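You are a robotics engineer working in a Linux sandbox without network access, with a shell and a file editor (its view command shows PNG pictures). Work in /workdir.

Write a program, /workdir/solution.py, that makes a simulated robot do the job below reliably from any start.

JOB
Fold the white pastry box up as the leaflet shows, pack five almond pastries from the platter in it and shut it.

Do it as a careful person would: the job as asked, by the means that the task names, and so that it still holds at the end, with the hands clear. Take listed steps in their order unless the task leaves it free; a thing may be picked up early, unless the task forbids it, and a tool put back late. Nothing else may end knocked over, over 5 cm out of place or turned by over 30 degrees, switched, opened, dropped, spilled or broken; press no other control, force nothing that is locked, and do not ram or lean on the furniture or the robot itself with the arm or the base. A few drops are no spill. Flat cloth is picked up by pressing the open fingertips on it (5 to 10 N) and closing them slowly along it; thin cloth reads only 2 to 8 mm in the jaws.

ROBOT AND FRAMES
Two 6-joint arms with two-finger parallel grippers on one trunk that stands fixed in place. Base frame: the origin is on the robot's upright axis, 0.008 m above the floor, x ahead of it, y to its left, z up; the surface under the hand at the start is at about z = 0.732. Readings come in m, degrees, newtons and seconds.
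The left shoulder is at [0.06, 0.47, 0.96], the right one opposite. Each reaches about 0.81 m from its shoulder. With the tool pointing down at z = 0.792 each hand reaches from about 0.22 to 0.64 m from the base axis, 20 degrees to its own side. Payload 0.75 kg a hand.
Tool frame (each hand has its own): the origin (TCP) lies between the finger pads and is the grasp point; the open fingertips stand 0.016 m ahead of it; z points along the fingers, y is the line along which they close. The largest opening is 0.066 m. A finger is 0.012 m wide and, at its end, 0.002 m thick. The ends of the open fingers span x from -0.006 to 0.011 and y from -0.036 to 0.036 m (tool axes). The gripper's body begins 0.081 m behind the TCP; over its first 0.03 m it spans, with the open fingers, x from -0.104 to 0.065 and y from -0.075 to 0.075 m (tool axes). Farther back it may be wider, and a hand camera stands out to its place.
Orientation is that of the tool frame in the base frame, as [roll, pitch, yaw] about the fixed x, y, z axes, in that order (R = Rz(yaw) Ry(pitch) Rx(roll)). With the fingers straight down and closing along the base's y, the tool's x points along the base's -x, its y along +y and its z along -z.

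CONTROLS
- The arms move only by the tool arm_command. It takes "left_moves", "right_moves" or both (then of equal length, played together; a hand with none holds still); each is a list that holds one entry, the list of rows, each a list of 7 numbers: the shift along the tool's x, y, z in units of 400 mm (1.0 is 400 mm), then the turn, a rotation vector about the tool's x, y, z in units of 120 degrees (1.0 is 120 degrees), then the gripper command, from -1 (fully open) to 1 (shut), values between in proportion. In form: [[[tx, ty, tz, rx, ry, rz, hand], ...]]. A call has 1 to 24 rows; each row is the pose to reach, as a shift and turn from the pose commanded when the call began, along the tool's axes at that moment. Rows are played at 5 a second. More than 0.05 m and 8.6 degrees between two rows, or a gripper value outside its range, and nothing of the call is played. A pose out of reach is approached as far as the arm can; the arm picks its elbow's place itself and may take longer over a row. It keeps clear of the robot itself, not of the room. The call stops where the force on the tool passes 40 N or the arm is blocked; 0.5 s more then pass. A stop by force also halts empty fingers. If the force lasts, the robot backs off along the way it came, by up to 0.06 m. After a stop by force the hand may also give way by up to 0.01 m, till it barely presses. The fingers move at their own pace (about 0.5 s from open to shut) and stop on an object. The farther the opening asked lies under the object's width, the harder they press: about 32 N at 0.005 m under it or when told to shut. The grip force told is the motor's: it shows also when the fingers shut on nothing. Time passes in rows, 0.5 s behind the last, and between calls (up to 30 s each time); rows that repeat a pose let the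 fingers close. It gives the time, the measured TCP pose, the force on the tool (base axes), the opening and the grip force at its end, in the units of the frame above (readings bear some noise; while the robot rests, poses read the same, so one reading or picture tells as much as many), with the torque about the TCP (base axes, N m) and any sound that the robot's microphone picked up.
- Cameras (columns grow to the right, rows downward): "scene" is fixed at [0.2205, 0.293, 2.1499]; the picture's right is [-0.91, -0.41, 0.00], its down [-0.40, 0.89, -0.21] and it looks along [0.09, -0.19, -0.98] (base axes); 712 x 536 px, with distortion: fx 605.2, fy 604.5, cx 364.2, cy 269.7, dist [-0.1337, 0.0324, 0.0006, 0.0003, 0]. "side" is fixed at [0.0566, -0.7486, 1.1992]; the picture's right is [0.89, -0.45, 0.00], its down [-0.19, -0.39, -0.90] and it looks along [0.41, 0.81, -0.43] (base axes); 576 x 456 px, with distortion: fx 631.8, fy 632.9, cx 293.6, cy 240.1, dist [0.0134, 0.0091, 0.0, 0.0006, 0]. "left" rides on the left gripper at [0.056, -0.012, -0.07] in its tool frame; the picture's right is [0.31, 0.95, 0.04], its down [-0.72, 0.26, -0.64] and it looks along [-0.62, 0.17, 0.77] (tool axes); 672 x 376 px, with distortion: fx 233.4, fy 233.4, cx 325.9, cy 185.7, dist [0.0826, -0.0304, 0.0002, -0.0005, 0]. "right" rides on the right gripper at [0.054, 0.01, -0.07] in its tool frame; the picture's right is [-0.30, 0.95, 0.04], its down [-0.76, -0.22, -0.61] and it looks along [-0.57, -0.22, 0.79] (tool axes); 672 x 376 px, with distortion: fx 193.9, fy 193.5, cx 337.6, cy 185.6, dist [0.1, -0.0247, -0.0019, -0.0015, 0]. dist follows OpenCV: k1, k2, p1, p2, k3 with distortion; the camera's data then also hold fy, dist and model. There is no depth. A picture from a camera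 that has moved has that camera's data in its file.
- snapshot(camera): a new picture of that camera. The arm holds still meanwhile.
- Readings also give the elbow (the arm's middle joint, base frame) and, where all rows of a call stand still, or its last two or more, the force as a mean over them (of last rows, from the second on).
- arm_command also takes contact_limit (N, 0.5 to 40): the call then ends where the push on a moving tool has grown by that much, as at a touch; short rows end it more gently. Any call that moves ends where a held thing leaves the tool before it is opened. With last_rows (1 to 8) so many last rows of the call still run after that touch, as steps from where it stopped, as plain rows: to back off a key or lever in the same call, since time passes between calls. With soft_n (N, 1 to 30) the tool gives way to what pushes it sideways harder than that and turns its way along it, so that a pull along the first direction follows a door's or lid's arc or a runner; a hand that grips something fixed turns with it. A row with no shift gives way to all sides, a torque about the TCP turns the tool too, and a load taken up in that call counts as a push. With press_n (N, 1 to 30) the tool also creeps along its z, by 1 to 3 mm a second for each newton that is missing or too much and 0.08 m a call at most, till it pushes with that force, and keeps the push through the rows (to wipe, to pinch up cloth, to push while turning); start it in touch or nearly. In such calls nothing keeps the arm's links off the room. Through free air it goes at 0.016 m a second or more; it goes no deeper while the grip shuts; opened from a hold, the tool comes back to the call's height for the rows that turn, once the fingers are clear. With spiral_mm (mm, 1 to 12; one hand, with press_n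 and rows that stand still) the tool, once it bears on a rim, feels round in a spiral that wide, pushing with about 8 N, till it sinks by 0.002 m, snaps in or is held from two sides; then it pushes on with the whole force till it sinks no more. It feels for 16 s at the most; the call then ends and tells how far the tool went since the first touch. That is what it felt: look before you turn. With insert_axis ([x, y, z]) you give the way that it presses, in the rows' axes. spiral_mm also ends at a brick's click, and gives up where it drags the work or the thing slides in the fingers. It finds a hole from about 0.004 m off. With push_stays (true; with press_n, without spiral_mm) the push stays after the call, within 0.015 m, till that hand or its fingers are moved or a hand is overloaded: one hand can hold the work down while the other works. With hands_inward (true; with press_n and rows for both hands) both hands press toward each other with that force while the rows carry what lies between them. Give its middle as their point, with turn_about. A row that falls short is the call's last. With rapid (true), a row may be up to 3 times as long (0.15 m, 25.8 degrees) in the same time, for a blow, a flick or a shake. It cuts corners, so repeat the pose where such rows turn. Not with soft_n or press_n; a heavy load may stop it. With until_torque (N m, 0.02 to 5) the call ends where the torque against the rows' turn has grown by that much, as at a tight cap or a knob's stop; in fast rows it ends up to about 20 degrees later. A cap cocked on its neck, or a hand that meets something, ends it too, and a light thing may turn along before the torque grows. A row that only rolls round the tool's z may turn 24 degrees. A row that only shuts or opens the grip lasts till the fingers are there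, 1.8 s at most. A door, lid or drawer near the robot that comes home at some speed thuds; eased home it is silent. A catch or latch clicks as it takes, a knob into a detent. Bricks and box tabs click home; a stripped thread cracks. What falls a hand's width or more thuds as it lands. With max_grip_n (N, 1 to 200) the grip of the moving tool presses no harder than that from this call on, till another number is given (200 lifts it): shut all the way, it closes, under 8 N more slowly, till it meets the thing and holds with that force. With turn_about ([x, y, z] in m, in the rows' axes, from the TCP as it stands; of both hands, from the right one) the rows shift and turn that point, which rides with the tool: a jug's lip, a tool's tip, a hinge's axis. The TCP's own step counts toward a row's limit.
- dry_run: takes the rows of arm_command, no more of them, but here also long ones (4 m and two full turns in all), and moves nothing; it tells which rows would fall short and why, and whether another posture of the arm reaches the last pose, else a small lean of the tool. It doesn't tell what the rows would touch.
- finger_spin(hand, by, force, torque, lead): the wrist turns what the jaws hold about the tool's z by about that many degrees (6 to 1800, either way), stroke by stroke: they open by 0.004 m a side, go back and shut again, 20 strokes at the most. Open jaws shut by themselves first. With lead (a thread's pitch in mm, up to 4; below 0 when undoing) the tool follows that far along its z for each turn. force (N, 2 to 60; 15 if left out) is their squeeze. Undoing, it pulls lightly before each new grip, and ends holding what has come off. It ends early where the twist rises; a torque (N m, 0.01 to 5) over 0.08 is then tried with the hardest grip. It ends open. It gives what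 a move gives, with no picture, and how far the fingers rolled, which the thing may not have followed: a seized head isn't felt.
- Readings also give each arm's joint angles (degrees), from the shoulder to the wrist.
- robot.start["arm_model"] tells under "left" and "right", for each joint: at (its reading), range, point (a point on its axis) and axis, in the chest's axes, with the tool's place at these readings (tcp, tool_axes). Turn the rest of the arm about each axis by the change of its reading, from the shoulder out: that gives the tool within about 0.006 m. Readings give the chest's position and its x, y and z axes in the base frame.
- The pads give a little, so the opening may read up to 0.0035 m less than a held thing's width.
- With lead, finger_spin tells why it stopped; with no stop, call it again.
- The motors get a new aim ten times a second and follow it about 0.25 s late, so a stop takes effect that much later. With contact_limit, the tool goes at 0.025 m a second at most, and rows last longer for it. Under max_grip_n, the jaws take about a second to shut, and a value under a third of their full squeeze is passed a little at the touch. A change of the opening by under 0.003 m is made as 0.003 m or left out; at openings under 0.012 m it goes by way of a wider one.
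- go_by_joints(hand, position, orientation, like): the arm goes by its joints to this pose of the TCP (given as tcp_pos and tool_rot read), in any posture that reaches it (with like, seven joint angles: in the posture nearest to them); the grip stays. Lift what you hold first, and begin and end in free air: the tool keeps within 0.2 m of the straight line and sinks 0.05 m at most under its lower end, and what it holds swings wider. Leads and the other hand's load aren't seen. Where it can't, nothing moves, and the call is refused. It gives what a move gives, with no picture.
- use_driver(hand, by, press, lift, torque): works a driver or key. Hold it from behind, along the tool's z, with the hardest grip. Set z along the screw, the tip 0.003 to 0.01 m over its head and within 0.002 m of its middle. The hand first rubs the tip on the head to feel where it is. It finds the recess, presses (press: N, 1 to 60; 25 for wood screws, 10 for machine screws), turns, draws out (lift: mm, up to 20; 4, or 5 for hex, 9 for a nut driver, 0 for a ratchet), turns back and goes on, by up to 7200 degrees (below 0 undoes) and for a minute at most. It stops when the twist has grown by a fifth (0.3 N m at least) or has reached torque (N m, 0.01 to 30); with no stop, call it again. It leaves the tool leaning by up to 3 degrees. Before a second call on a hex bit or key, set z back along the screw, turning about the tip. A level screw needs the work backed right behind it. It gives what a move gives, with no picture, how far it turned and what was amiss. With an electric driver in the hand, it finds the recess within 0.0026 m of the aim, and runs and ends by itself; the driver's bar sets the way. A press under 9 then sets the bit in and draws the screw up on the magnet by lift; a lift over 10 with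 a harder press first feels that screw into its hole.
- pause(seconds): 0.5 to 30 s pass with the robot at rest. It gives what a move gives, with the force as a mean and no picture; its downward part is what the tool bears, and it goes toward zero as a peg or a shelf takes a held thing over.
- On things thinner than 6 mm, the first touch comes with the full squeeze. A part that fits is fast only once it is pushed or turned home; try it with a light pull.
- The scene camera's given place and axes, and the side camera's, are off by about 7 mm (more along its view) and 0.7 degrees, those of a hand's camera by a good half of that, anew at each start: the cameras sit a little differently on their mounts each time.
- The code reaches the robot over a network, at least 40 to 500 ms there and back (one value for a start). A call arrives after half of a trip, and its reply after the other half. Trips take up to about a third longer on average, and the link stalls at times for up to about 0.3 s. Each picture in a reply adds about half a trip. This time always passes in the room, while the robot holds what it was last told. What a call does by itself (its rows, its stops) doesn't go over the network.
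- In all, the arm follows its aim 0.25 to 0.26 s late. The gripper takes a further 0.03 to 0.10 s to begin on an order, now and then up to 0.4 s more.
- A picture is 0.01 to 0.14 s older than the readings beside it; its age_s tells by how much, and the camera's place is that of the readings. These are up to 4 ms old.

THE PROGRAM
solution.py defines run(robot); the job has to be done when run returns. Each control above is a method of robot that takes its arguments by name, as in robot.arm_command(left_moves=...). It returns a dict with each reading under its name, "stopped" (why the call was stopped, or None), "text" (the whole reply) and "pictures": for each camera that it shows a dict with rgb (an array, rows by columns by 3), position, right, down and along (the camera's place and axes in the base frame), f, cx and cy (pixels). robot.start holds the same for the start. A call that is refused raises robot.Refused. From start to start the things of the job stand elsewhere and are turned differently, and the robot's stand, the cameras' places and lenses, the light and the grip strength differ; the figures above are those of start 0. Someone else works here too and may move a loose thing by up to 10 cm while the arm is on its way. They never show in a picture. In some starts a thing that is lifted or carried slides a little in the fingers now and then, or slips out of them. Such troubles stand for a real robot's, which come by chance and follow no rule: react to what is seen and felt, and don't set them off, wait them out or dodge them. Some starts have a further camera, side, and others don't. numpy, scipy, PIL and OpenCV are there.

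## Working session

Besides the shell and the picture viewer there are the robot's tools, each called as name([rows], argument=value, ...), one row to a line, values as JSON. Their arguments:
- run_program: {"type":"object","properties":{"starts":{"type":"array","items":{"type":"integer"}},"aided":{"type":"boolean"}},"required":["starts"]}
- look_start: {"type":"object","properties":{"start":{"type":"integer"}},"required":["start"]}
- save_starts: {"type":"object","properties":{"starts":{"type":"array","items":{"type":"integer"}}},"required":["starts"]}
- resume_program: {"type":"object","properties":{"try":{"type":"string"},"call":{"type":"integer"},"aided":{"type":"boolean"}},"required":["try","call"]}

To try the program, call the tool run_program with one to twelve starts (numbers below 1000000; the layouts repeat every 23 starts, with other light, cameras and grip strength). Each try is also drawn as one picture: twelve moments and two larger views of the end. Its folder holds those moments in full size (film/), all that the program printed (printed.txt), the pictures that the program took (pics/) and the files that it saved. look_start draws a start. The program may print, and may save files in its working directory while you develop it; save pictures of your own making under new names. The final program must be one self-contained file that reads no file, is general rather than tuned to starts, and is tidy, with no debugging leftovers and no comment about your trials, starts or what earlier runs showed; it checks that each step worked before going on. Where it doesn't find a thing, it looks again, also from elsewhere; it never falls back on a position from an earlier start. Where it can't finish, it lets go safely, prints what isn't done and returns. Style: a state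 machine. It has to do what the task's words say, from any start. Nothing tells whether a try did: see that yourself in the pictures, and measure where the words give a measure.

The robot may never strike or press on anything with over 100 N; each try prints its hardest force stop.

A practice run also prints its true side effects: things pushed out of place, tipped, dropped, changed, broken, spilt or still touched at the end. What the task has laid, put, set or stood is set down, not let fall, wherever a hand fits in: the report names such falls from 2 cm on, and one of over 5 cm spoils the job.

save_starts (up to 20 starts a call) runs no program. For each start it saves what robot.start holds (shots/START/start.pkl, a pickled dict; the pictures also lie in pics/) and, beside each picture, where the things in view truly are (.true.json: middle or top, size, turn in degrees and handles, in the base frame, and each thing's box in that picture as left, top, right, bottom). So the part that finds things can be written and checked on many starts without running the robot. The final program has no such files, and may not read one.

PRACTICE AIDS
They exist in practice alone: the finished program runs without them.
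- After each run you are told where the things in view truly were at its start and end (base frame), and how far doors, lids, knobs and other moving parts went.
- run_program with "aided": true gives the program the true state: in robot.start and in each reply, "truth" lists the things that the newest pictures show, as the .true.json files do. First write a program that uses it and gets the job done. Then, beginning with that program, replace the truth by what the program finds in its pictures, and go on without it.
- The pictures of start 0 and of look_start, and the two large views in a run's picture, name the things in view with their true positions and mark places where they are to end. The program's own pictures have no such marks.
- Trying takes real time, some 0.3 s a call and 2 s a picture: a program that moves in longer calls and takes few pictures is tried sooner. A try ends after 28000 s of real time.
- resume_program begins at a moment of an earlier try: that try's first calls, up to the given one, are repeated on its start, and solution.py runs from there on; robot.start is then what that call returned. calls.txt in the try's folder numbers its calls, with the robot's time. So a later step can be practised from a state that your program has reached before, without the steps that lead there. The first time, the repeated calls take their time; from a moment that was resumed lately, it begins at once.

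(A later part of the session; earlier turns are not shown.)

View /tmp/m.png

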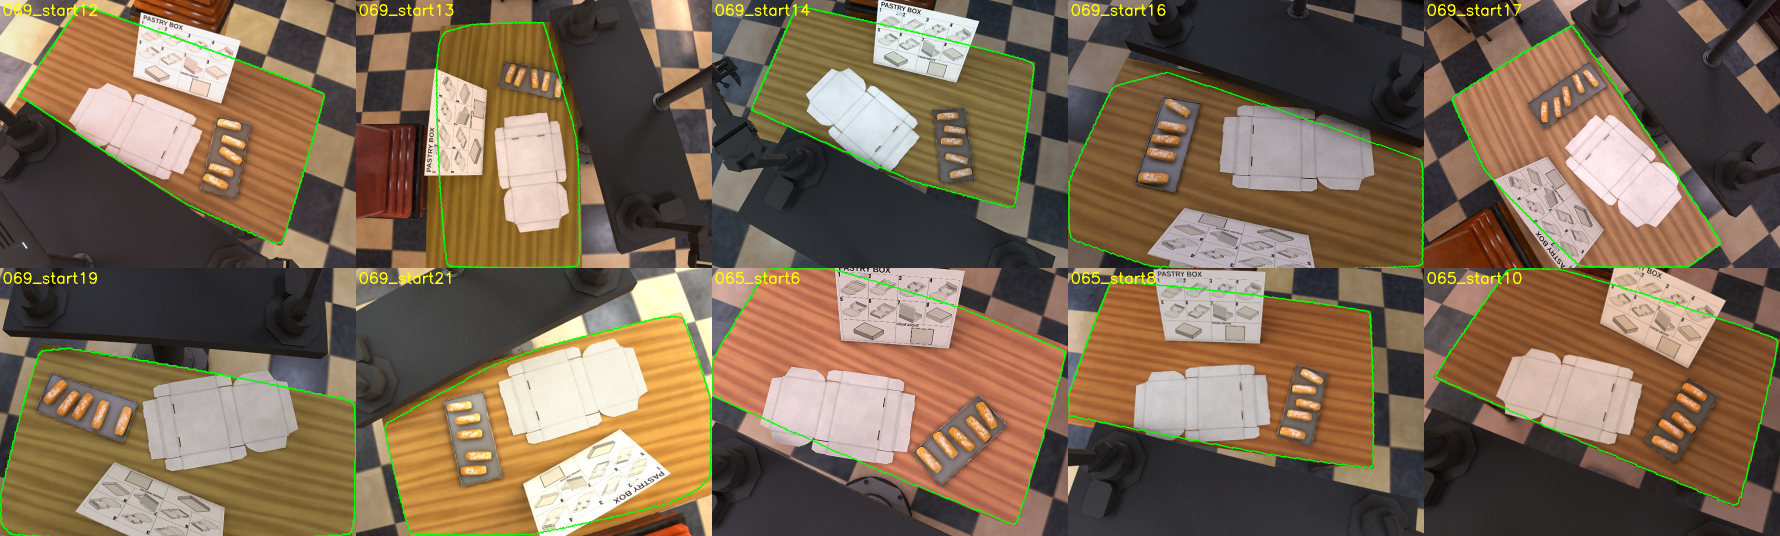

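```bash
cd /workdir && wc -l src/*.py && ls runs | tail -15
```

```text
   205 src/arm.py
    89 src/base.py
   168 src/box.py
    68 src/crust.py
    58 src/dev.py
   633 src/fold.py
   141 src/job.py
    74 src/kin.py
   168 src/pack.py
   287 src/room.py
   179 src/see.py
   142 src/track.py
   139 src/view.py
   224 src/watch.py
  2575 total
069_start20
069_start21
069_start22
071_start36
071_start42
071_start43
071_start45
071_start46
071_start47
071_start49
071_start51
071_start55
071_start56
071_start57
071_start66
```

```bash
cd /workdir && cat src/fold.py
```

```text
SHUTTING_LINE = -0.045


def swung(H, degrees):
    """The motion that turns things about a crease."""
    return about(H[:3, 3], H[:3, 0], degrees)


def opening(slant, depth):
    """Finger gap round a panel that meets the closing line at `slant`, its edge `depth` up the outer finger."""
    return max(CARD, (depth * cos(slant) + CARD) / sin(slant) - 0.096 * depth)


def span(a, b, step):
    """From a (left out) to b in steps no longer than step."""
    return np.linspace(a, b, int(np.ceil(abs(b - a) / step - 1e-6)) + 1)[1:]


class Folder(Watcher):
    """The folds of the box."""

    def __init__(self, robot):
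        super().__init__(robot)
        self.strokes = collections.Counter()
        self.lifts = collections.defaultdict(lambda: itertools.cycle(((-2.1, 7), (-3.0, 8), (-2.5, 10), (-1.5, 7))))

    def check_grip(self, arm, name, least=0.0008, most=0.008):
        if not least < arm.gap < most:
            raise Trouble(f"the {name} is not between the fingers")

    def lift_ear(self, name):
        """Press beside the crease with one finger and raise the ear's end with the other, a little differently each time."""
        arm, H, length = self.left, self.box.crease(name), PANELS[name].length
        gap, inner, top, (start, squeeze) = length + 0.005, (-0.005, HALF), 46, next(self.lifts[name])
        H = shift(np.copysign(0.008, -PANELS[name].flat[0, 3]) * self.box.pose[:3, 0]) @ H
        frames = [straddle(H, inner, tilt, gap) for tilt in (start, top)]
        path = self.approach(Task(arm, frames, OPEN)).to(straddle(H, (-0.006, 0.012), start, OPEN), step=0.02)
        path.to(straddle(H, (-0.006, HALF + 0.001), start, OPEN), step=0.004)
        path.to(straddle(H, (-0.006, HALF), start, OPEN), push=-2 * UP).to().to(frames[0], gap).to()
        self.play(path.to(push=-13 * UP).to(gap=gap - 0.012).to(rows=5), max_grip_n=squeeze); self.note('caught', arm)
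        self.check_grip(arm, name, length - 0.005, OPEN)
        inset, path = arm.gap + 0.001 - length, Path(arm)
        for tilt in span(start, top, 3.5):
            inner = (-inset - 0.004 * tilt / top, HALF)
            path.to(straddle(H, inner, tilt, arm.gap), push=-14 * UP - 4 * H[:3, 1])
        self.play(path)
        self.note('lifted', arm)
        path = Path(arm)
        for tilt in span(top, 24, 6):
            path.to(straddle(H, inner, tilt, arm.gap), push=-8 * UP)
        self.play(path.to(straddle(H, inner, 24, OPEN), OPEN, push=0, rows=2), max_grip_n=200)
        self.withdraw(arm)
        self.box.angles[name] = 20

    def raise_by_ear(self, side, top=54):
        """Take the raised back ear across its width and turn the side up with it."""
        arm, H, width = self.left, self.box.crease(side + " side"), 0.0454
        along = apply(inv(H) @ self.box.panel(side + " back ear"), (0, 0.029, 0))[0]
        F = straddle(H, (0.0023, HALF), -1, width, along)
        path = self.approach(Task(arm, [F, swung(H, top) @ F], OPEN, 20))
        path.to(shift(0.012 * UP) @ F, step=0.02).to(shift(0.003 * UP) @ F, rows=2)
        path.to(gap=width + 0.002, rows=2).to(F, width - 0.015, push=-3 * UP, rows=3).to(rows=3)
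        self.play(path, max_grip_n=22)
        self.check_grip(arm, side + " back ear", 0.037, 0.05)
        path = Path(arm)
        for tilt in span(0, top, 3.5):
            path.to(swung(H, tilt) @ F, push=-8 * UP)
        self.play(path.to(rows=8))
        self.note('top', arm)
        path = Path(arm)
        for tilt in span(top, top - 22, 6):
            path.to(swung(H, tilt) @ F, push=-3 * UP)
        self.play(path, max_grip_n=200)
        self.withdraw(arm, 0.06)
        self.box.angles[side + " side"] = 25

    def turn_up(self, name, goal, first, room=0.0, along=0.0, hold=3.0, steepest=50):
        """One stroke: close the fingers round a panel's edge, the tool tilted by `first`, and bend it toward goal.

        `room` is how far the crease floats over the table; it is brought down as the fingers close.
        """
        arm, H, angle, length = self.left, self.box.crease(name), self.box.angles[name], PANELS[name].length
        first = max(first, angle - 90)
        depth = min(0.036, (length - 0.004) * sin(angle - first), (length * sin(angle) + room - 0.002) / cos(first))
        shut = 90 if depth > 0.029 else 58

        def width(slant):
            return opening(slant, depth)

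        def holding(tilt, slant):
            a = tilt + slant
            edge = length * vec(cos(a), sin(a)) + HALF * vec(sin(a), -cos(a))
            return straddle(H, edge + depth * vec(sin(tilt), -cos(tilt)), tilt, -width(slant), along)

        slant, last = angle - first, min(steepest, goal - shut + 3)
        start, wide = holding(first, slant), min(OPEN, width(slant) + 0.018)
        path = self.approach(Task(arm, [start, holding(first, shut), holding(last, shut), holding(last, 90)], wide, 10, 0.05))
        path.to(start @ shift(0, 0.002, -0.004), step=0.015).to().to(start, width(slant), rows=3)
        path.to(push=-7 * UP)
        for s in span(slant, shut, 3.5):
            path.to(holding(first, s), max(0, width(s) - 0.010))
        self.play(path.to(gap=0, rows=2)); self.note('shut', arm)
        self.check_grip(arm, name, most=0.03)
        slant = min(np.arange(slant, 91), key=lambda s: abs(width(s) - arm.gap - 0.001) - s * 1e-7)
        path = Path(arm).to(holding(first, slant), step=0.004)
        for tilt in span(first, last, 3.5):
            path.to(holding(tilt, slant))
        self.play(path); self.note(f'top {slant:.0f}', arm)
        self.take(self.robot.pause(seconds=hold))
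        path = Path(arm)
        for tilt in span(last, max(-10, 0.58 * (last + slant) - slant), 6):
            path.to(holding(tilt, slant), push=-2 * UP)
        self.play(path)
        self.withdraw(arm, min(OPEN, arm.gap + 0.022), by=0.05)
        self.box.angles[name] = 0.57 * (last + slant)

    def twist_ear(self, name, goal=158, hold=10):
        """The right hand pins the flat front flap; the left pinches an ear of a standing side and swings it in."""
        arm, H, angle = self.left, self.box.bent({PANELS[name].parent: 89}).crease(name), self.box.angles[name]
        up = np.copysign(1, H[2, 0])
        F = H @ frame(tool_axes((-up, 0, 0), UP), (0.004 * up, 0.034, 0))
        pinning = Task(self.right, [self.pin(0.05 if name == "near front ear" else -0.05, -0.175)], 0.05, (30, 40, 50), 0.04)
        twisting = Task(arm, [swung(H, a) @ F for a in (angle, max(angle, 65), goal)], 0.025, 20, 0.04, partner=pinning)
        self.make_room(pinning, twisting)
        self.press(pinning, 15)
        self.play(self.approach(twisting, alone=False).to(twisting.frames[1], step=0.015).to(gap=0, rows=3).to())
        self.check_grip(arm, name)
        path = Path(arm).to(push=-5 * UP)
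        for a in span(angle, goal, 7):
            path.to(swung(H, a) @ F)
        self.play(path); self.note('twisted', arm, self.right)
        self.take(self.robot.pause(seconds=hold))
        path = Path(arm)
        for a in span(goal, 0.55 * goal, 7):
            path.to(swung(H, a) @ F)
        self.play(path)
        self.withdraw(arm, 0.022, by=0.04)
        self.withdraw(self.right)
        self.box.angles[name] = 0.53 * goal

    def drag(self, task, side, pose):
        """Move the box to this pose, by a side wall or else by its floor."""
        self.drags += 1
        self.tow(task, side, pose) if side else self.slide(task)
        self.box.pose = pose

    def slide(self, task):
        self.press(task, 10)
        path = Path(task.arm)
        for A, B in zip(task.frames[1:], task.frames[2:]):
            path.to(push=6 * unit(B[:3, 3] - A[:3, 3] - 1e-4 * UP) - 10 * UP).to(B, step=0.008)
        self.play(path.to()); self.note('dragged', self.left)
        self.withdraw(task.arm, by=0.07)

    def lean(self, side):
        """The shift from the top of an upright side wall to where it stands when left alone."""
        return shift(0.041 * cos(self.box.angles[side]) * self.box.crease(side)[:3, 1])

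    def take_side(self, task, side):
        """Pinch a side wall and hold it upright."""
        over, hold = task.frames[:2]
        path = self.approach(task, alone=False).to(self.lean(side) @ over).to(self.lean(side) @ hold, step=0.015)
        self.play(path.to(hold, 0, rows=4).to())
        self.check_grip(task.arm, side)

    def leave_side(self, arm, side):
        self.play(Path(arm).to(self.lean(side) @ arm.aim, 0.026, push=0, rows=3))
        self.withdraw(arm)

    def tow(self, task, side, pose):
        self.take_side(task, side)
        path = Path(task.arm)
        for F in task.frames[1:]:
            path.to(shift(0.007 * UP) @ F, step=0.01, degrees=2.5, rows=2)
        self.play(path.to(task.frames[-1], rows=2)); self.note('towed', task.arm)
        self.box.pose = pose
        self.leave_side(task.arm, side)

    def open_place(self, pose, hold):
        """The nearest pose on the table where nothing is beside or over the box, and the left hand can have this hold on it."""
        rim, holding = np.vstack([self.box.rim(), self.box.rim() + 0.06 * UP]), Task(self.left, [hold], 0.03, 0, 0.12, False)
        for x, y, yaw in sorted(self.random.normal(0, 0.06, (2000, 3)), key=np.linalg.norm):
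            place = shift(x, y, 0) @ pose @ about(BALANCE, UP, 250 * yaw)
            move = place @ inv(self.box.pose)
            if (self.backdrop.bears(apply(place, PANELS["floor"].outline)[:, :2]).all()
                    and clearance(specks(apply(move, rim)), self.BODY + self.things) > 0.02 and self.choose(holding, move)[1] > 0.5):
                return place
        raise Stuck("there is no room to turn the box round")

    def plan_turning(self, side):
        """The task of lifting the box by this side and turning it round before the robot, and the pose where it ends."""
        here = self.box.pose
        hold = self.box.bent({side: 90}).astride(side, 0.015, apply(inv(self.box.crease(side)) @ here, BALANCE)[0])
        rim = np.vstack([self.box.rim(), apply(swung(self.box.crease(side), 25), self.box.rim())])[::3]
        shoulders = [block(shift(arm.chain.shoulder), (-0.1, -0.1, -0.1), (0.1, 0.1, 0.3)) for arm in self.arms]
        start, options = self.open_place(here, hold), []
        end = self.open_place(start @ about(BALANCE, UP, 180), hold)
        for way, *middle in itertools.product((-1, 1), (0.3, 0.33, 0.36, 0.39), (0, 0.05, 0.1, 0.15), (0.96, 0.99)):
            aloft = [frame(turn(UP, yaw_of(start) + a), middle) @ shift(-BALANCE)
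                     for a in np.linspace(0, (yaw_of(end) - yaw_of(start)) % (360 * way), 13)]
            up, down = (shift((middle[2] - pose[2, 3]) * UP) @ pose for pose in (start, end))
            task = Task(self.left, [pose @ inv(here) @ hold for pose in (here, start, up, *aloft, down, end)], 0.03, 20, solid=False)
            points = np.vstack([apply(pose @ inv(here), rim) for pose in spaced([up, *aloft, down])])
            room = clearance(specks(points), self.BODY + self.things + shoulders)
            options.append((min(room / 0.05, self.choose(task, least=0)[1]) if room > 0 else -1, task))
        ease, task = max(options, key=lambda option: option[0])
        P('turning', round(ease, 2), [I(mm(F[:3, 3])) for F in task.frames[1::3]], I(mm(end[:3, 3])), round(yaw_of(end)))
        if ease < 0.1:
            raise Stuck("there is no room to turn the box round")
        return task, end

    def turn_round(self, side):
        """Turn a box whose lid lies to the right, holding it by a standing side."""
        arm, (task, end) = self.left, self.plan_turning(side)
        _, _, start, up, *aloft, down, last = task.frames
        self.park(self.right)
        self.take_side(task, side)
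        self.play(Path(arm).to(shift(0.007 * UP) @ start, step=0.01, degrees=2.5).to(up, step=0.01)); self.note('up', arm); self.peek()
        self.check_grip(arm, side)
        path = Path(arm)
        for F in (*aloft, down):
            path.to(F, step=0.012, degrees=4)
        self.play(path); self.note('turned', arm); self.peek()
        self.box.pose = end
        self.play(Path(arm).to(last, step=0.008).to()); self.note('down', arm)
        self.leave_side(arm, side)

    def raise_front(self):
        """The left hand lifts the box by its near side, the right gets under the front flap and stands it up."""
        left, right, box = self.left, self.right, self.box
        hold = box.bent({"near side": 90}).astride("near side", 0.015)
        lifted = swung(box.panel("flap") @ shift(0, PANELS["flap"].length, 0), -5) @ hold
        H = box.crease("front")

        def pushing(out, height):
            return straddle(H, (out, height), 0, 0, 0.07) @ frame(turn(UP, 90))

        arc = [pushing(0.103 * cos(a) - 0.010, 0.103 * sin(a) - 0.038) for a in (28, 36, 44, 52, 60)]
        arc += [pushing(0.064 * cos(a) + 0.004, 0.064 * sin(a) - 0.003) for a in (66, 74, 82, 90, 95)]
        before, under = pushing(0.12, 0.006), pushing(0.096, 0.004)
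        lifting = Task(left, [hold, lifted], 0.03, 30)
        raising = Task(right, [before, under, *arc], 0, (-25, 25, -35, 35, -45, 45), 0.04, partner=lifting)
        self.make_room(lifting, raising)
        self.take_side(lifting, "near side")
        self.play(self.approach(raising, alone=False).to(before, step=0.015), Path(left).to(lifted, step=0.008))
        self.play(Path(right).to(under, step=0.008)); self.note('under', left, right)
        if np.linalg.norm((right.tips - under)[:2, 3]) > 0.008:
            raise Trouble("the fingers did not get under the front flap")
        self.play(Path(left).to(hold, rows=8), Path(right).to(arc[0], rows=8), max_grip_n=9)
        self.play(Path(left).to().to(push=-8 * UP), max_grip_n=200); self.note('down', left, right)
        path = Path(right)
        for F in arc[1:]:
            path.to(F, step=0.006)
        self.play(path); self.note('up', left, right)
        self.take(self.robot.pause(seconds=8))
        path = Path(right)
        for a in span(90, 48, 5):
            path.to(pushing(0.064 * cos(a) + 0.004 + 0.02 * max(0, 1 - (a - 48) / 21), 0.064 * sin(a) - 0.003))
        self.play(path)
        self.play(Path(right).to(pushing(0.12, 0.08), step=0.02))
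        self.leave_side(left, "near side")
        box.angles["front"] = 50

    def front_point(self, front, rim, inner, inset=0.0):
        """In the front crease's (y, z): a point on the inner wall's outside, with the creases so bent."""
        box = self.box.bent({"front": front, "rim": rim, "inner": inner})
        return apply(inv(box.crease("front")) @ box.panel("inner"), (0, 0.0476 - inset, -HALF))[1:]

    def pin(self, u, v):
        """Both fingertips on the flat card, side by side across the box."""
        return self.box.pose @ frame(tool_axes(-UP, vec(1, 0, 0)), (u, v, HALF))

    def press(self, task, force):
        F = task.frames[1]
        path = self.approach(task, alone=False).to(shift(0.006 * UP) @ F, step=0.02)
        self.play(path.to(F, push=-force * UP, rows=3).to())
< truncated lines 279-386 >
...*poses):
        """Grip the double front wall with the right hand, so that it can bring the box to these poses."""
        path = self.approach(self.holding_front(self.box.pose, *poses), alone=False)
        path.to(shift(0.055 * UP) @ self.on_front(0)).to().to(self.on_front(0), step=0.012)
        self.play(path.to(push=-3 * UP).to(gap=0, rows=3).to().to(push=-10 * UP)); self.note('pinch', self.right)
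        self.check_grip(self.right, "front wall", 0.005, 0.014)

    def carry(self, pose):
        """With the front wall in the right hand, slide the box and tip it on its front edge."""
        tilts = [-5 if T[2, 1] > 0.05 else 6 for T in (self.box.pose, pose)]
        path = Path(self.right).to(self.on_front(min(tilts)), push=-9 * UP, degrees=4)
        self.box.pose = pose
        self.play(path.to(self.on_front(min(tilts)), step=0.008, degrees=3).to(self.on_front(tilts[1]), degrees=4).to())

    def round_edge(self, name, tilt, slant, depth=0.031):
        """Fingers round the edge of a wing or the flap, which meets the closing line at `slant`."""
        H, a = self.box.crease(name), tilt + slant
        edge = PANELS[name].length * vec(cos(a), sin(a)) + HALF * vec(sin(a), -cos(a))
        return straddle(H, edge + depth * vec(sin(tilt), -cos(tilt)), tilt, -opening(slant, depth), PANELS[name].middle)

    def plan_aloft(self, name, goal):
        H, angle = self.box.crease(name), self.box.angles[name]
        wide = straddle(H, (0.002, 0.006), angle - 30, OPEN, PANELS[name].middle)
        frames = [self.round_edge(name, *grip) for grip in ((angle - 50, 50), (angle - 50, 90), (goal - 87, 90))]
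        return Task(self.left, [wide, *frames], OPEN, 40, 0.045 * H[:3, 2])

    def held(self):
        """The box's pose as the right hand means it; a tipped box sags a little from there."""
        return self.right.aim @ inv(self.on_front(-5)) @ self.box.pose if self.box.tipped else self.box.pose

    def present(self, flat, tips, *tasks):
        """Carry the box near the pose `flat`, tipped by an angle within `tips`, to where these tasks are easy."""
        def place(x, y, yaw, tip):
            return shift(x / 1000, y / 1000, 0) @ flat @ about(FOOT, UP, yaw / 3) @ about(FOOT, (1, 0, 0), tip / 2)

        def moving(poses):
            return self.holding_front(*(pose @ sag for pose in (self.box.pose, *poses))).as_held()

        sag, yaw = inv(self.box.pose) @ self.held(), yaw_of(flat)
        hold = self.held() @ inv(self.box.pose) @ self.on_front(-5 if tips[0] else 6)
        ease, way = self.best_place([Task(self.right, [hold], 0.01, 0, 0, False).as_held(), *tasks], moving, place,
                                    (-100, -120, -75 - 3 * yaw, 2 * tips[0]), (100, 100, 120 - 3 * yaw, 2 * tips[1]))
        if ease < -0.1:
            raise Stuck("there is no room to fold the lid")
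        for pose in way:
            self.carry(pose @ sag)
        P('present', round(ease, 1), len(way), I(mm(way[-1][:3, 3])), I(rotvec(way[-1][:3, :3])))

    def fold_lid(self, strokes):
        """The right hand tips the box forward, so that its lid floats, and the left makes these (panel, goal, hold) strokes."""
        flat = self.box.pose
        tipped = [flat @ about(FOOT, UP, yaw - yaw_of(flat)) @ about(FOOT, (1, 0, 0), 15) for yaw in (-5, 38)]
        self.make_room(self.holding_front(flat, *tipped))
        self.take_front(*tipped)
        try:
            for name, goal, hold in strokes:
                for _ in range(3):
                    self.lookout(self.left)
                    self.present(flat, (11, 30), self.plan_aloft(name, goal))
                    self.see(self.left); self.note('tipped', self.right)
                    self.check_grip(self.right, "front wall", 0.005, 0.014)
                    if self.choose(self.plan_aloft(name, goal))[1] > -0.1:
                        break
                self.fold_aloft(name, goal, hold)
        finally:
            self.put_flat(flat)

    def put_flat(self, flat):
        """Set the tipped box down near where it stood, and let it go."""
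        self.let_go(self.left)
        self.box.pose = self.held()
        with contextlib.suppress(Trouble):
            self.lookout(self.left)
            self.present(flat, (0, 0))
        if self.box.tipped:
            self.carry(flat)
        self.withdraw(self.right, 0.03)

    def fold_aloft(self, name, goal, hold):
        """Close the fingers round a panel of the floating lid and turn it over its crease."""
        arm, task, first, last = self.left, self.plan_aloft(name, goal), self.box.angles[name] - 50, goal - 87
        path = self.approach(task, alone=False).to(task.frames[1], step=0.012).to(task.frames[2], opening(50, 0.031), rows=5)
        for slant in span(50, 90, 3.5):
            path.to(self.round_edge(name, first, slant), max(0, opening(slant, 0.031) - 0.010))
        self.play(path.to(gap=0, rows=2)); self.note('shut', arm, self.right)
        self.check_grip(arm, name, most=0.02)
        path = Path(arm)
        for tilt in span(first, last, 4.5):
            path.to(self.round_edge(name, tilt, 90))
        self.play(path); self.note('top', arm, self.right)
        self.take(self.robot.pause(seconds=hold))
        path = Path(arm)
        for tilt in span(last, 0.58 * goal - 90, 6):
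            path.to(self.round_edge(name, tilt, 90))
        self.play(path.to(gap=0.03, rows=3).to().to(path.end[0] @ shift(0, 0, -0.055), step=0.015))
        self.box.angles[name] = 0.55 * goal

    def behind_lid(self, back, lid, reach=0.153, off=0.0):
        """Fingertips on the lid's outside, `reach` from its crease, with the back wall and the lid so bent."""
        point = apply(self.box.bent({"back": back, "lid": lid}).panel("lid"), (0, reach, -HALF - off))
        lean = np.interp(back + lid, (85, 170), (50, 40))
        axes = self.box.pose[:3, :3] @ turn((1, 0, 0), -lean) @ tool_axes(-UP, vec(1, 0, 0))
        return frame(axes, point) @ shift(0.0049 * np.interp(back + lid + lean, (170, 190), (1, -1)), 0, 0)

    def plan_raising(self, start=21):
        """The tasks of pinning the floor, of lifting the lid by a wing, and of standing it up from `start` on."""
        arm, box, options = self.left, self.box, []
        H = box.crease("back")
        for wing in ("near wing", "far wing"):
            F = box.astride(wing, 0.013, apply(inv(box.crease(wing)) @ box.panel("lid"), (0, 0.075, 0))[0])
            F = about(F[:3, 3], H[:3, 0], -33) @ F
            options.append(Task(arm, [F, swung(H, 70 - box.angles["back"]) @ F], 0.03, 0, -0.055 * F[:3, 2]))
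        lifting = max(options, key=lambda task: self.choose(task)[0])
        arc = [self.behind_lid(a, 6, off=0.020 * np.tan(np.radians(max(0, 49 - a)))) for a in span(start - 17, 88, 4)]
        arc += [self.behind_lid(90, a) for a in (10, 14, 18, 22)]
        return Task(self.right, [self.pin(0, 0.0)], 0.04, (30,), 0.06), lifting, Task(arm, arc, 0.04, 0, -0.04 * arc[0][:3, 2])

    def lift_lid(self):
        """The right hand pins the floor and the left lifts the lid by a wing."""
        arm, H, (pinning, lifting, _) = self.left, self.box.crease("back"), self.plan_raising()
        start = self.box.angles["back"]
        self.press(pinning, 15)
        F, path = lifting.frames[1], self.approach(lifting, alone=False)
        self.play(path.to(F, step=0.015).to(gap=0, rows=3).to())
        self.check_grip(arm, "wing")
        path = Path(arm)
        for a in [*span(start, 70, 4), *[70] * 10, *span(70, 32, 4)]:
            path.to(swung(H, a - start) @ F)
        self.play(path); self.note('lifted', arm)
        self.withdraw(arm, 0.025, by=0.05)
        self.withdraw(self.right, by=0.08)
        self.box.angles.update(back=21, lid=4)

    def stand_lid(self):
        """The right hand pins the floor; the left gets behind the lifted lid and stands it up."""
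        arm, (pinning, _, standing) = self.left, self.plan_raising(self.box.angles["back"])
        self.press(pinning, 15)
        path = self.approach(standing, alone=False)
        for F in standing.frames[1:]:
            path.to(F, step=0.012)
        self.play(path.to()); self.note('up', arm)
        self.take(self.robot.pause(seconds=10))
        path = Path(arm)
        for a in span(100, 48, 5):
            path.to(self.behind_lid(a, 6))
        self.play(path.to(path.end[0] @ shift(0, 0, -0.05), step=0.02))
        self.withdraw(self.right, by=0.08)
        self.box.angles.update(back=42, lid=8)

    def before_front(self, v, height):
        """Fingertips side by side, coming from in front of the box."""
        return self.box.pose @ frame(turn((1, 0, 0), 45) @ tool_axes(-UP, vec(1, 0, 0)), (SHUTTING_LINE, v, height)) @ shift(-0.0049, 0, 0)

    def press_over(self, name, goal=156, hold=10):
        """Take a standing side or wing by its edge and carry that over inward; this splays the ears of a side."""
        arm, H, angle = self.left, self.box.crease(name), min(self.box.angles[name], 84)
        along, reach = PANELS[name].middle, PANELS[name].length - 0.007

        def holding(a):
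            return straddle(H, reach * vec(cos(a), sin(a)), np.interp(a, (50, 90, 145), (-15, 0, 46)), 0, along)

        path = self.approach(Task(arm, [holding(a) for a in (angle, 110, goal)], 0.03, 20, 0.04))
        self.play(path.to(holding(angle), step=0.015).to().to(gap=0, rows=3).to(rows=4), max_grip_n=12)
        self.check_grip(arm, name)
        path = Path(arm).to(push=-8 * UP)
        for a in span(angle, goal, 5):
            path.to(holding(a), push=-np.interp(a, (90, 130), (8, 14)) * UP)
        self.play(path.to()); self.note('over', arm)
        for force in (18, 22, 26):
            if arm.tips[2, 3] > arm.aim[2, 3] + 0.0015:
                self.play(Path(arm).to(push=-force * UP, rows=2).to()); self.note('more', arm)
        self.take(self.robot.pause(seconds=hold))
        path = Path(arm)
        for a in span(goal, 0.59 * goal, 6):
            path.to(holding(a), push=-np.interp(a, (100, 160), (2, 12)) * UP)
        self.play(path, max_grip_n=200)
        self.withdraw(arm, 0.025, by=0.04)
        self.box.angles.update({name: 0.59 * goal} | {ear: -37 for ear, panel in PANELS.items() if panel.parent == name})
        self.strokes[name] += 1

    def on_corner(self, lid, flap, reach=0.025):
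        """One fingertip on the lid and the other on its flap, `reach` from the crease: the frame and the gap."""
        box = self.box.bent({"back": 88, "lid": lid + 2, "flap": flap})
        low, high = apply(box.panel("flap"), (SHUTTING_LINE, reach, -HALF)), apply(box.panel("lid"), (SHUTTING_LINE, 0.15, -HALF))
        return frame(tool_axes(np.cross(high - low, box.pose[:3, 0]), high - low), (low + high) / 2), np.linalg.norm(high - low)

    def plan_shutting(self, back=42, lid=8):
        """The tasks of stopping the box at its front, of swinging the lid over, and of tucking the flap in."""
        stop, flap = self.before_front(-0.095, 0.04), np.clip(self.box.angles["flap"], 35, 62)
        arc = [self.behind_lid(a, lid, np.interp(a, (45, 90), (0.15, 0.08))) for a in span(back - 12, 90, 4)]
        arc += [self.behind_lid(90, a, np.interp(a, (10, 58), (0.08, 0.06))) for a in span(lid, 58, 3)]
        arc = [shift(SHUTTING_LINE * self.box.pose[:3, 0]) @ F for F in arc]
        backing = frame(arc[-1][:3, :3], apply(self.box.pose, (SHUTTING_LINE, 0.0945, 0.038))) @ shift(0.0049, 0, 0)
        taken, gap = self.on_corner(66, flap)
        coming = [frame(taken[:3, :3], self.on_corner(a, flap)[0][:3, 3]) for a in span(48, 66, 3)]
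        return (Task(self.right, [stop], 0.04, 0, -0.03 * stop[:3, 2]),
                Task(self.left, [*arc, backing], 0.04, 0, -0.04 * arc[0][:3, 2], False),
                Task(self.right, [*coming, self.on_corner(78, 103)[0]], gap, 40, 0.012, False))

    def shut_lid(self):
        """The left hand swings the lid over and then backs the box; the right tucks the flap in and presses the lid home."""
        left, right, angles, ahead = self.left, self.right, self.box.angles, self.box.pose[:3, 1]
        stopping, swinging, tucking = self.plan_shutting(angles["back"], angles["lid"])
        (_, *arc, backing), (_, *coming, _) = swinging.frames, tucking.frames
        self.make_room(stopping, swinging, tucking)
        self.play(self.approach(stopping, alone=False).to(stopping.frames[1], step=0.01))
        path = self.approach(swinging, alone=False)
        for F in arc:
            path.to(F, step=0.012)
        self.play(path.to()); self.note('half', left, right)
        if left.tips[2, 3] > left.aim[2, 3] + 0.01:
            path = Path(left)
            for F in arc[::-1]:
                path.to(F, step=0.012)
            self.play(path)
            raise Trouble("the lid has caught on a side wall")
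        angles.update(back=90, lid=58)
        self.play(Path(right).to(self.before_front(-0.14, 0.07), step=0.02))
        path = self.approach(tucking, alone=False)
        for F in coming:
            path.to(F)
        self.play(path.to(push=-3 * UP)); self.note('taken', left, right)
        path = Path(left).to(shift(0.012 * UP + 0.02 * ahead) @ arc[-1], step=0.012).to(shift(0.025 * (UP + ahead)) @ backing, step=0.015)
        self.play(path.to(shift(0.012 * ahead) @ backing, step=0.012).to(backing, step=0.004).to()); self.note('backed', left, right)
        if any(self.tuck_flap() for _ in range(3)):
            self.play(Path(right).to(self.on_lid(90), rows=5).to()); self.note('down', left, right)
            self.take(self.robot.pause(seconds=10))
        self.play(Path(left).to(shift(0.03 * ahead) @ backing, step=0.01))
        self.withdraw(left, by=0.08); self.note('left off')
        self.withdraw(right, by=0.09)
        self.take(self.robot.pause(seconds=5))
        angles.update(SHUT)

    def on_lid(self, lid):
        """One fingertip on the lid near its flap, the other in the air before the box."""
        point = apply(inv(self.box.pose) @ self.box.bent({"back": 90, "lid": lid}).panel("lid"), (0, 0.155, -HALF))
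        return straddle(self.box.pose, point[1:], 14, -0.05, SHUTTING_LINE)

    def tuck_flap(self):
        """Bend the flap in while the lid sinks, and let it go behind the front wall; tells whether the lid then sinks on."""
        left, right, ahead = self.left, self.right, self.box.pose[:3, 1]
        for lid, bend, force in ((66, 62, 0), (68, 80, 4), (70, 95, 7), (73, 102, 9), (76, 102, 9), (79, 100, 8)):
            self.play(Path(right).to(*self.on_corner(lid, bend), force * ahead - 3 * UP, rows=5).to(),
                      Path(left).to(push=-0.7 * force * ahead, rows=5))
            self.note(f'tuck {lid} {bend}', right)
        self.play(Path(right).to(self.on_lid(82), 0.05, -3 * UP, rows=6), Path(left).to(push=0, rows=5)); self.note('off', right)
        self.play(Path(right).to(self.on_lid(86), rows=3).to()); self.note('down', right)
        return right.tips[2, 3] < right.aim[2, 3] + 0.01
```

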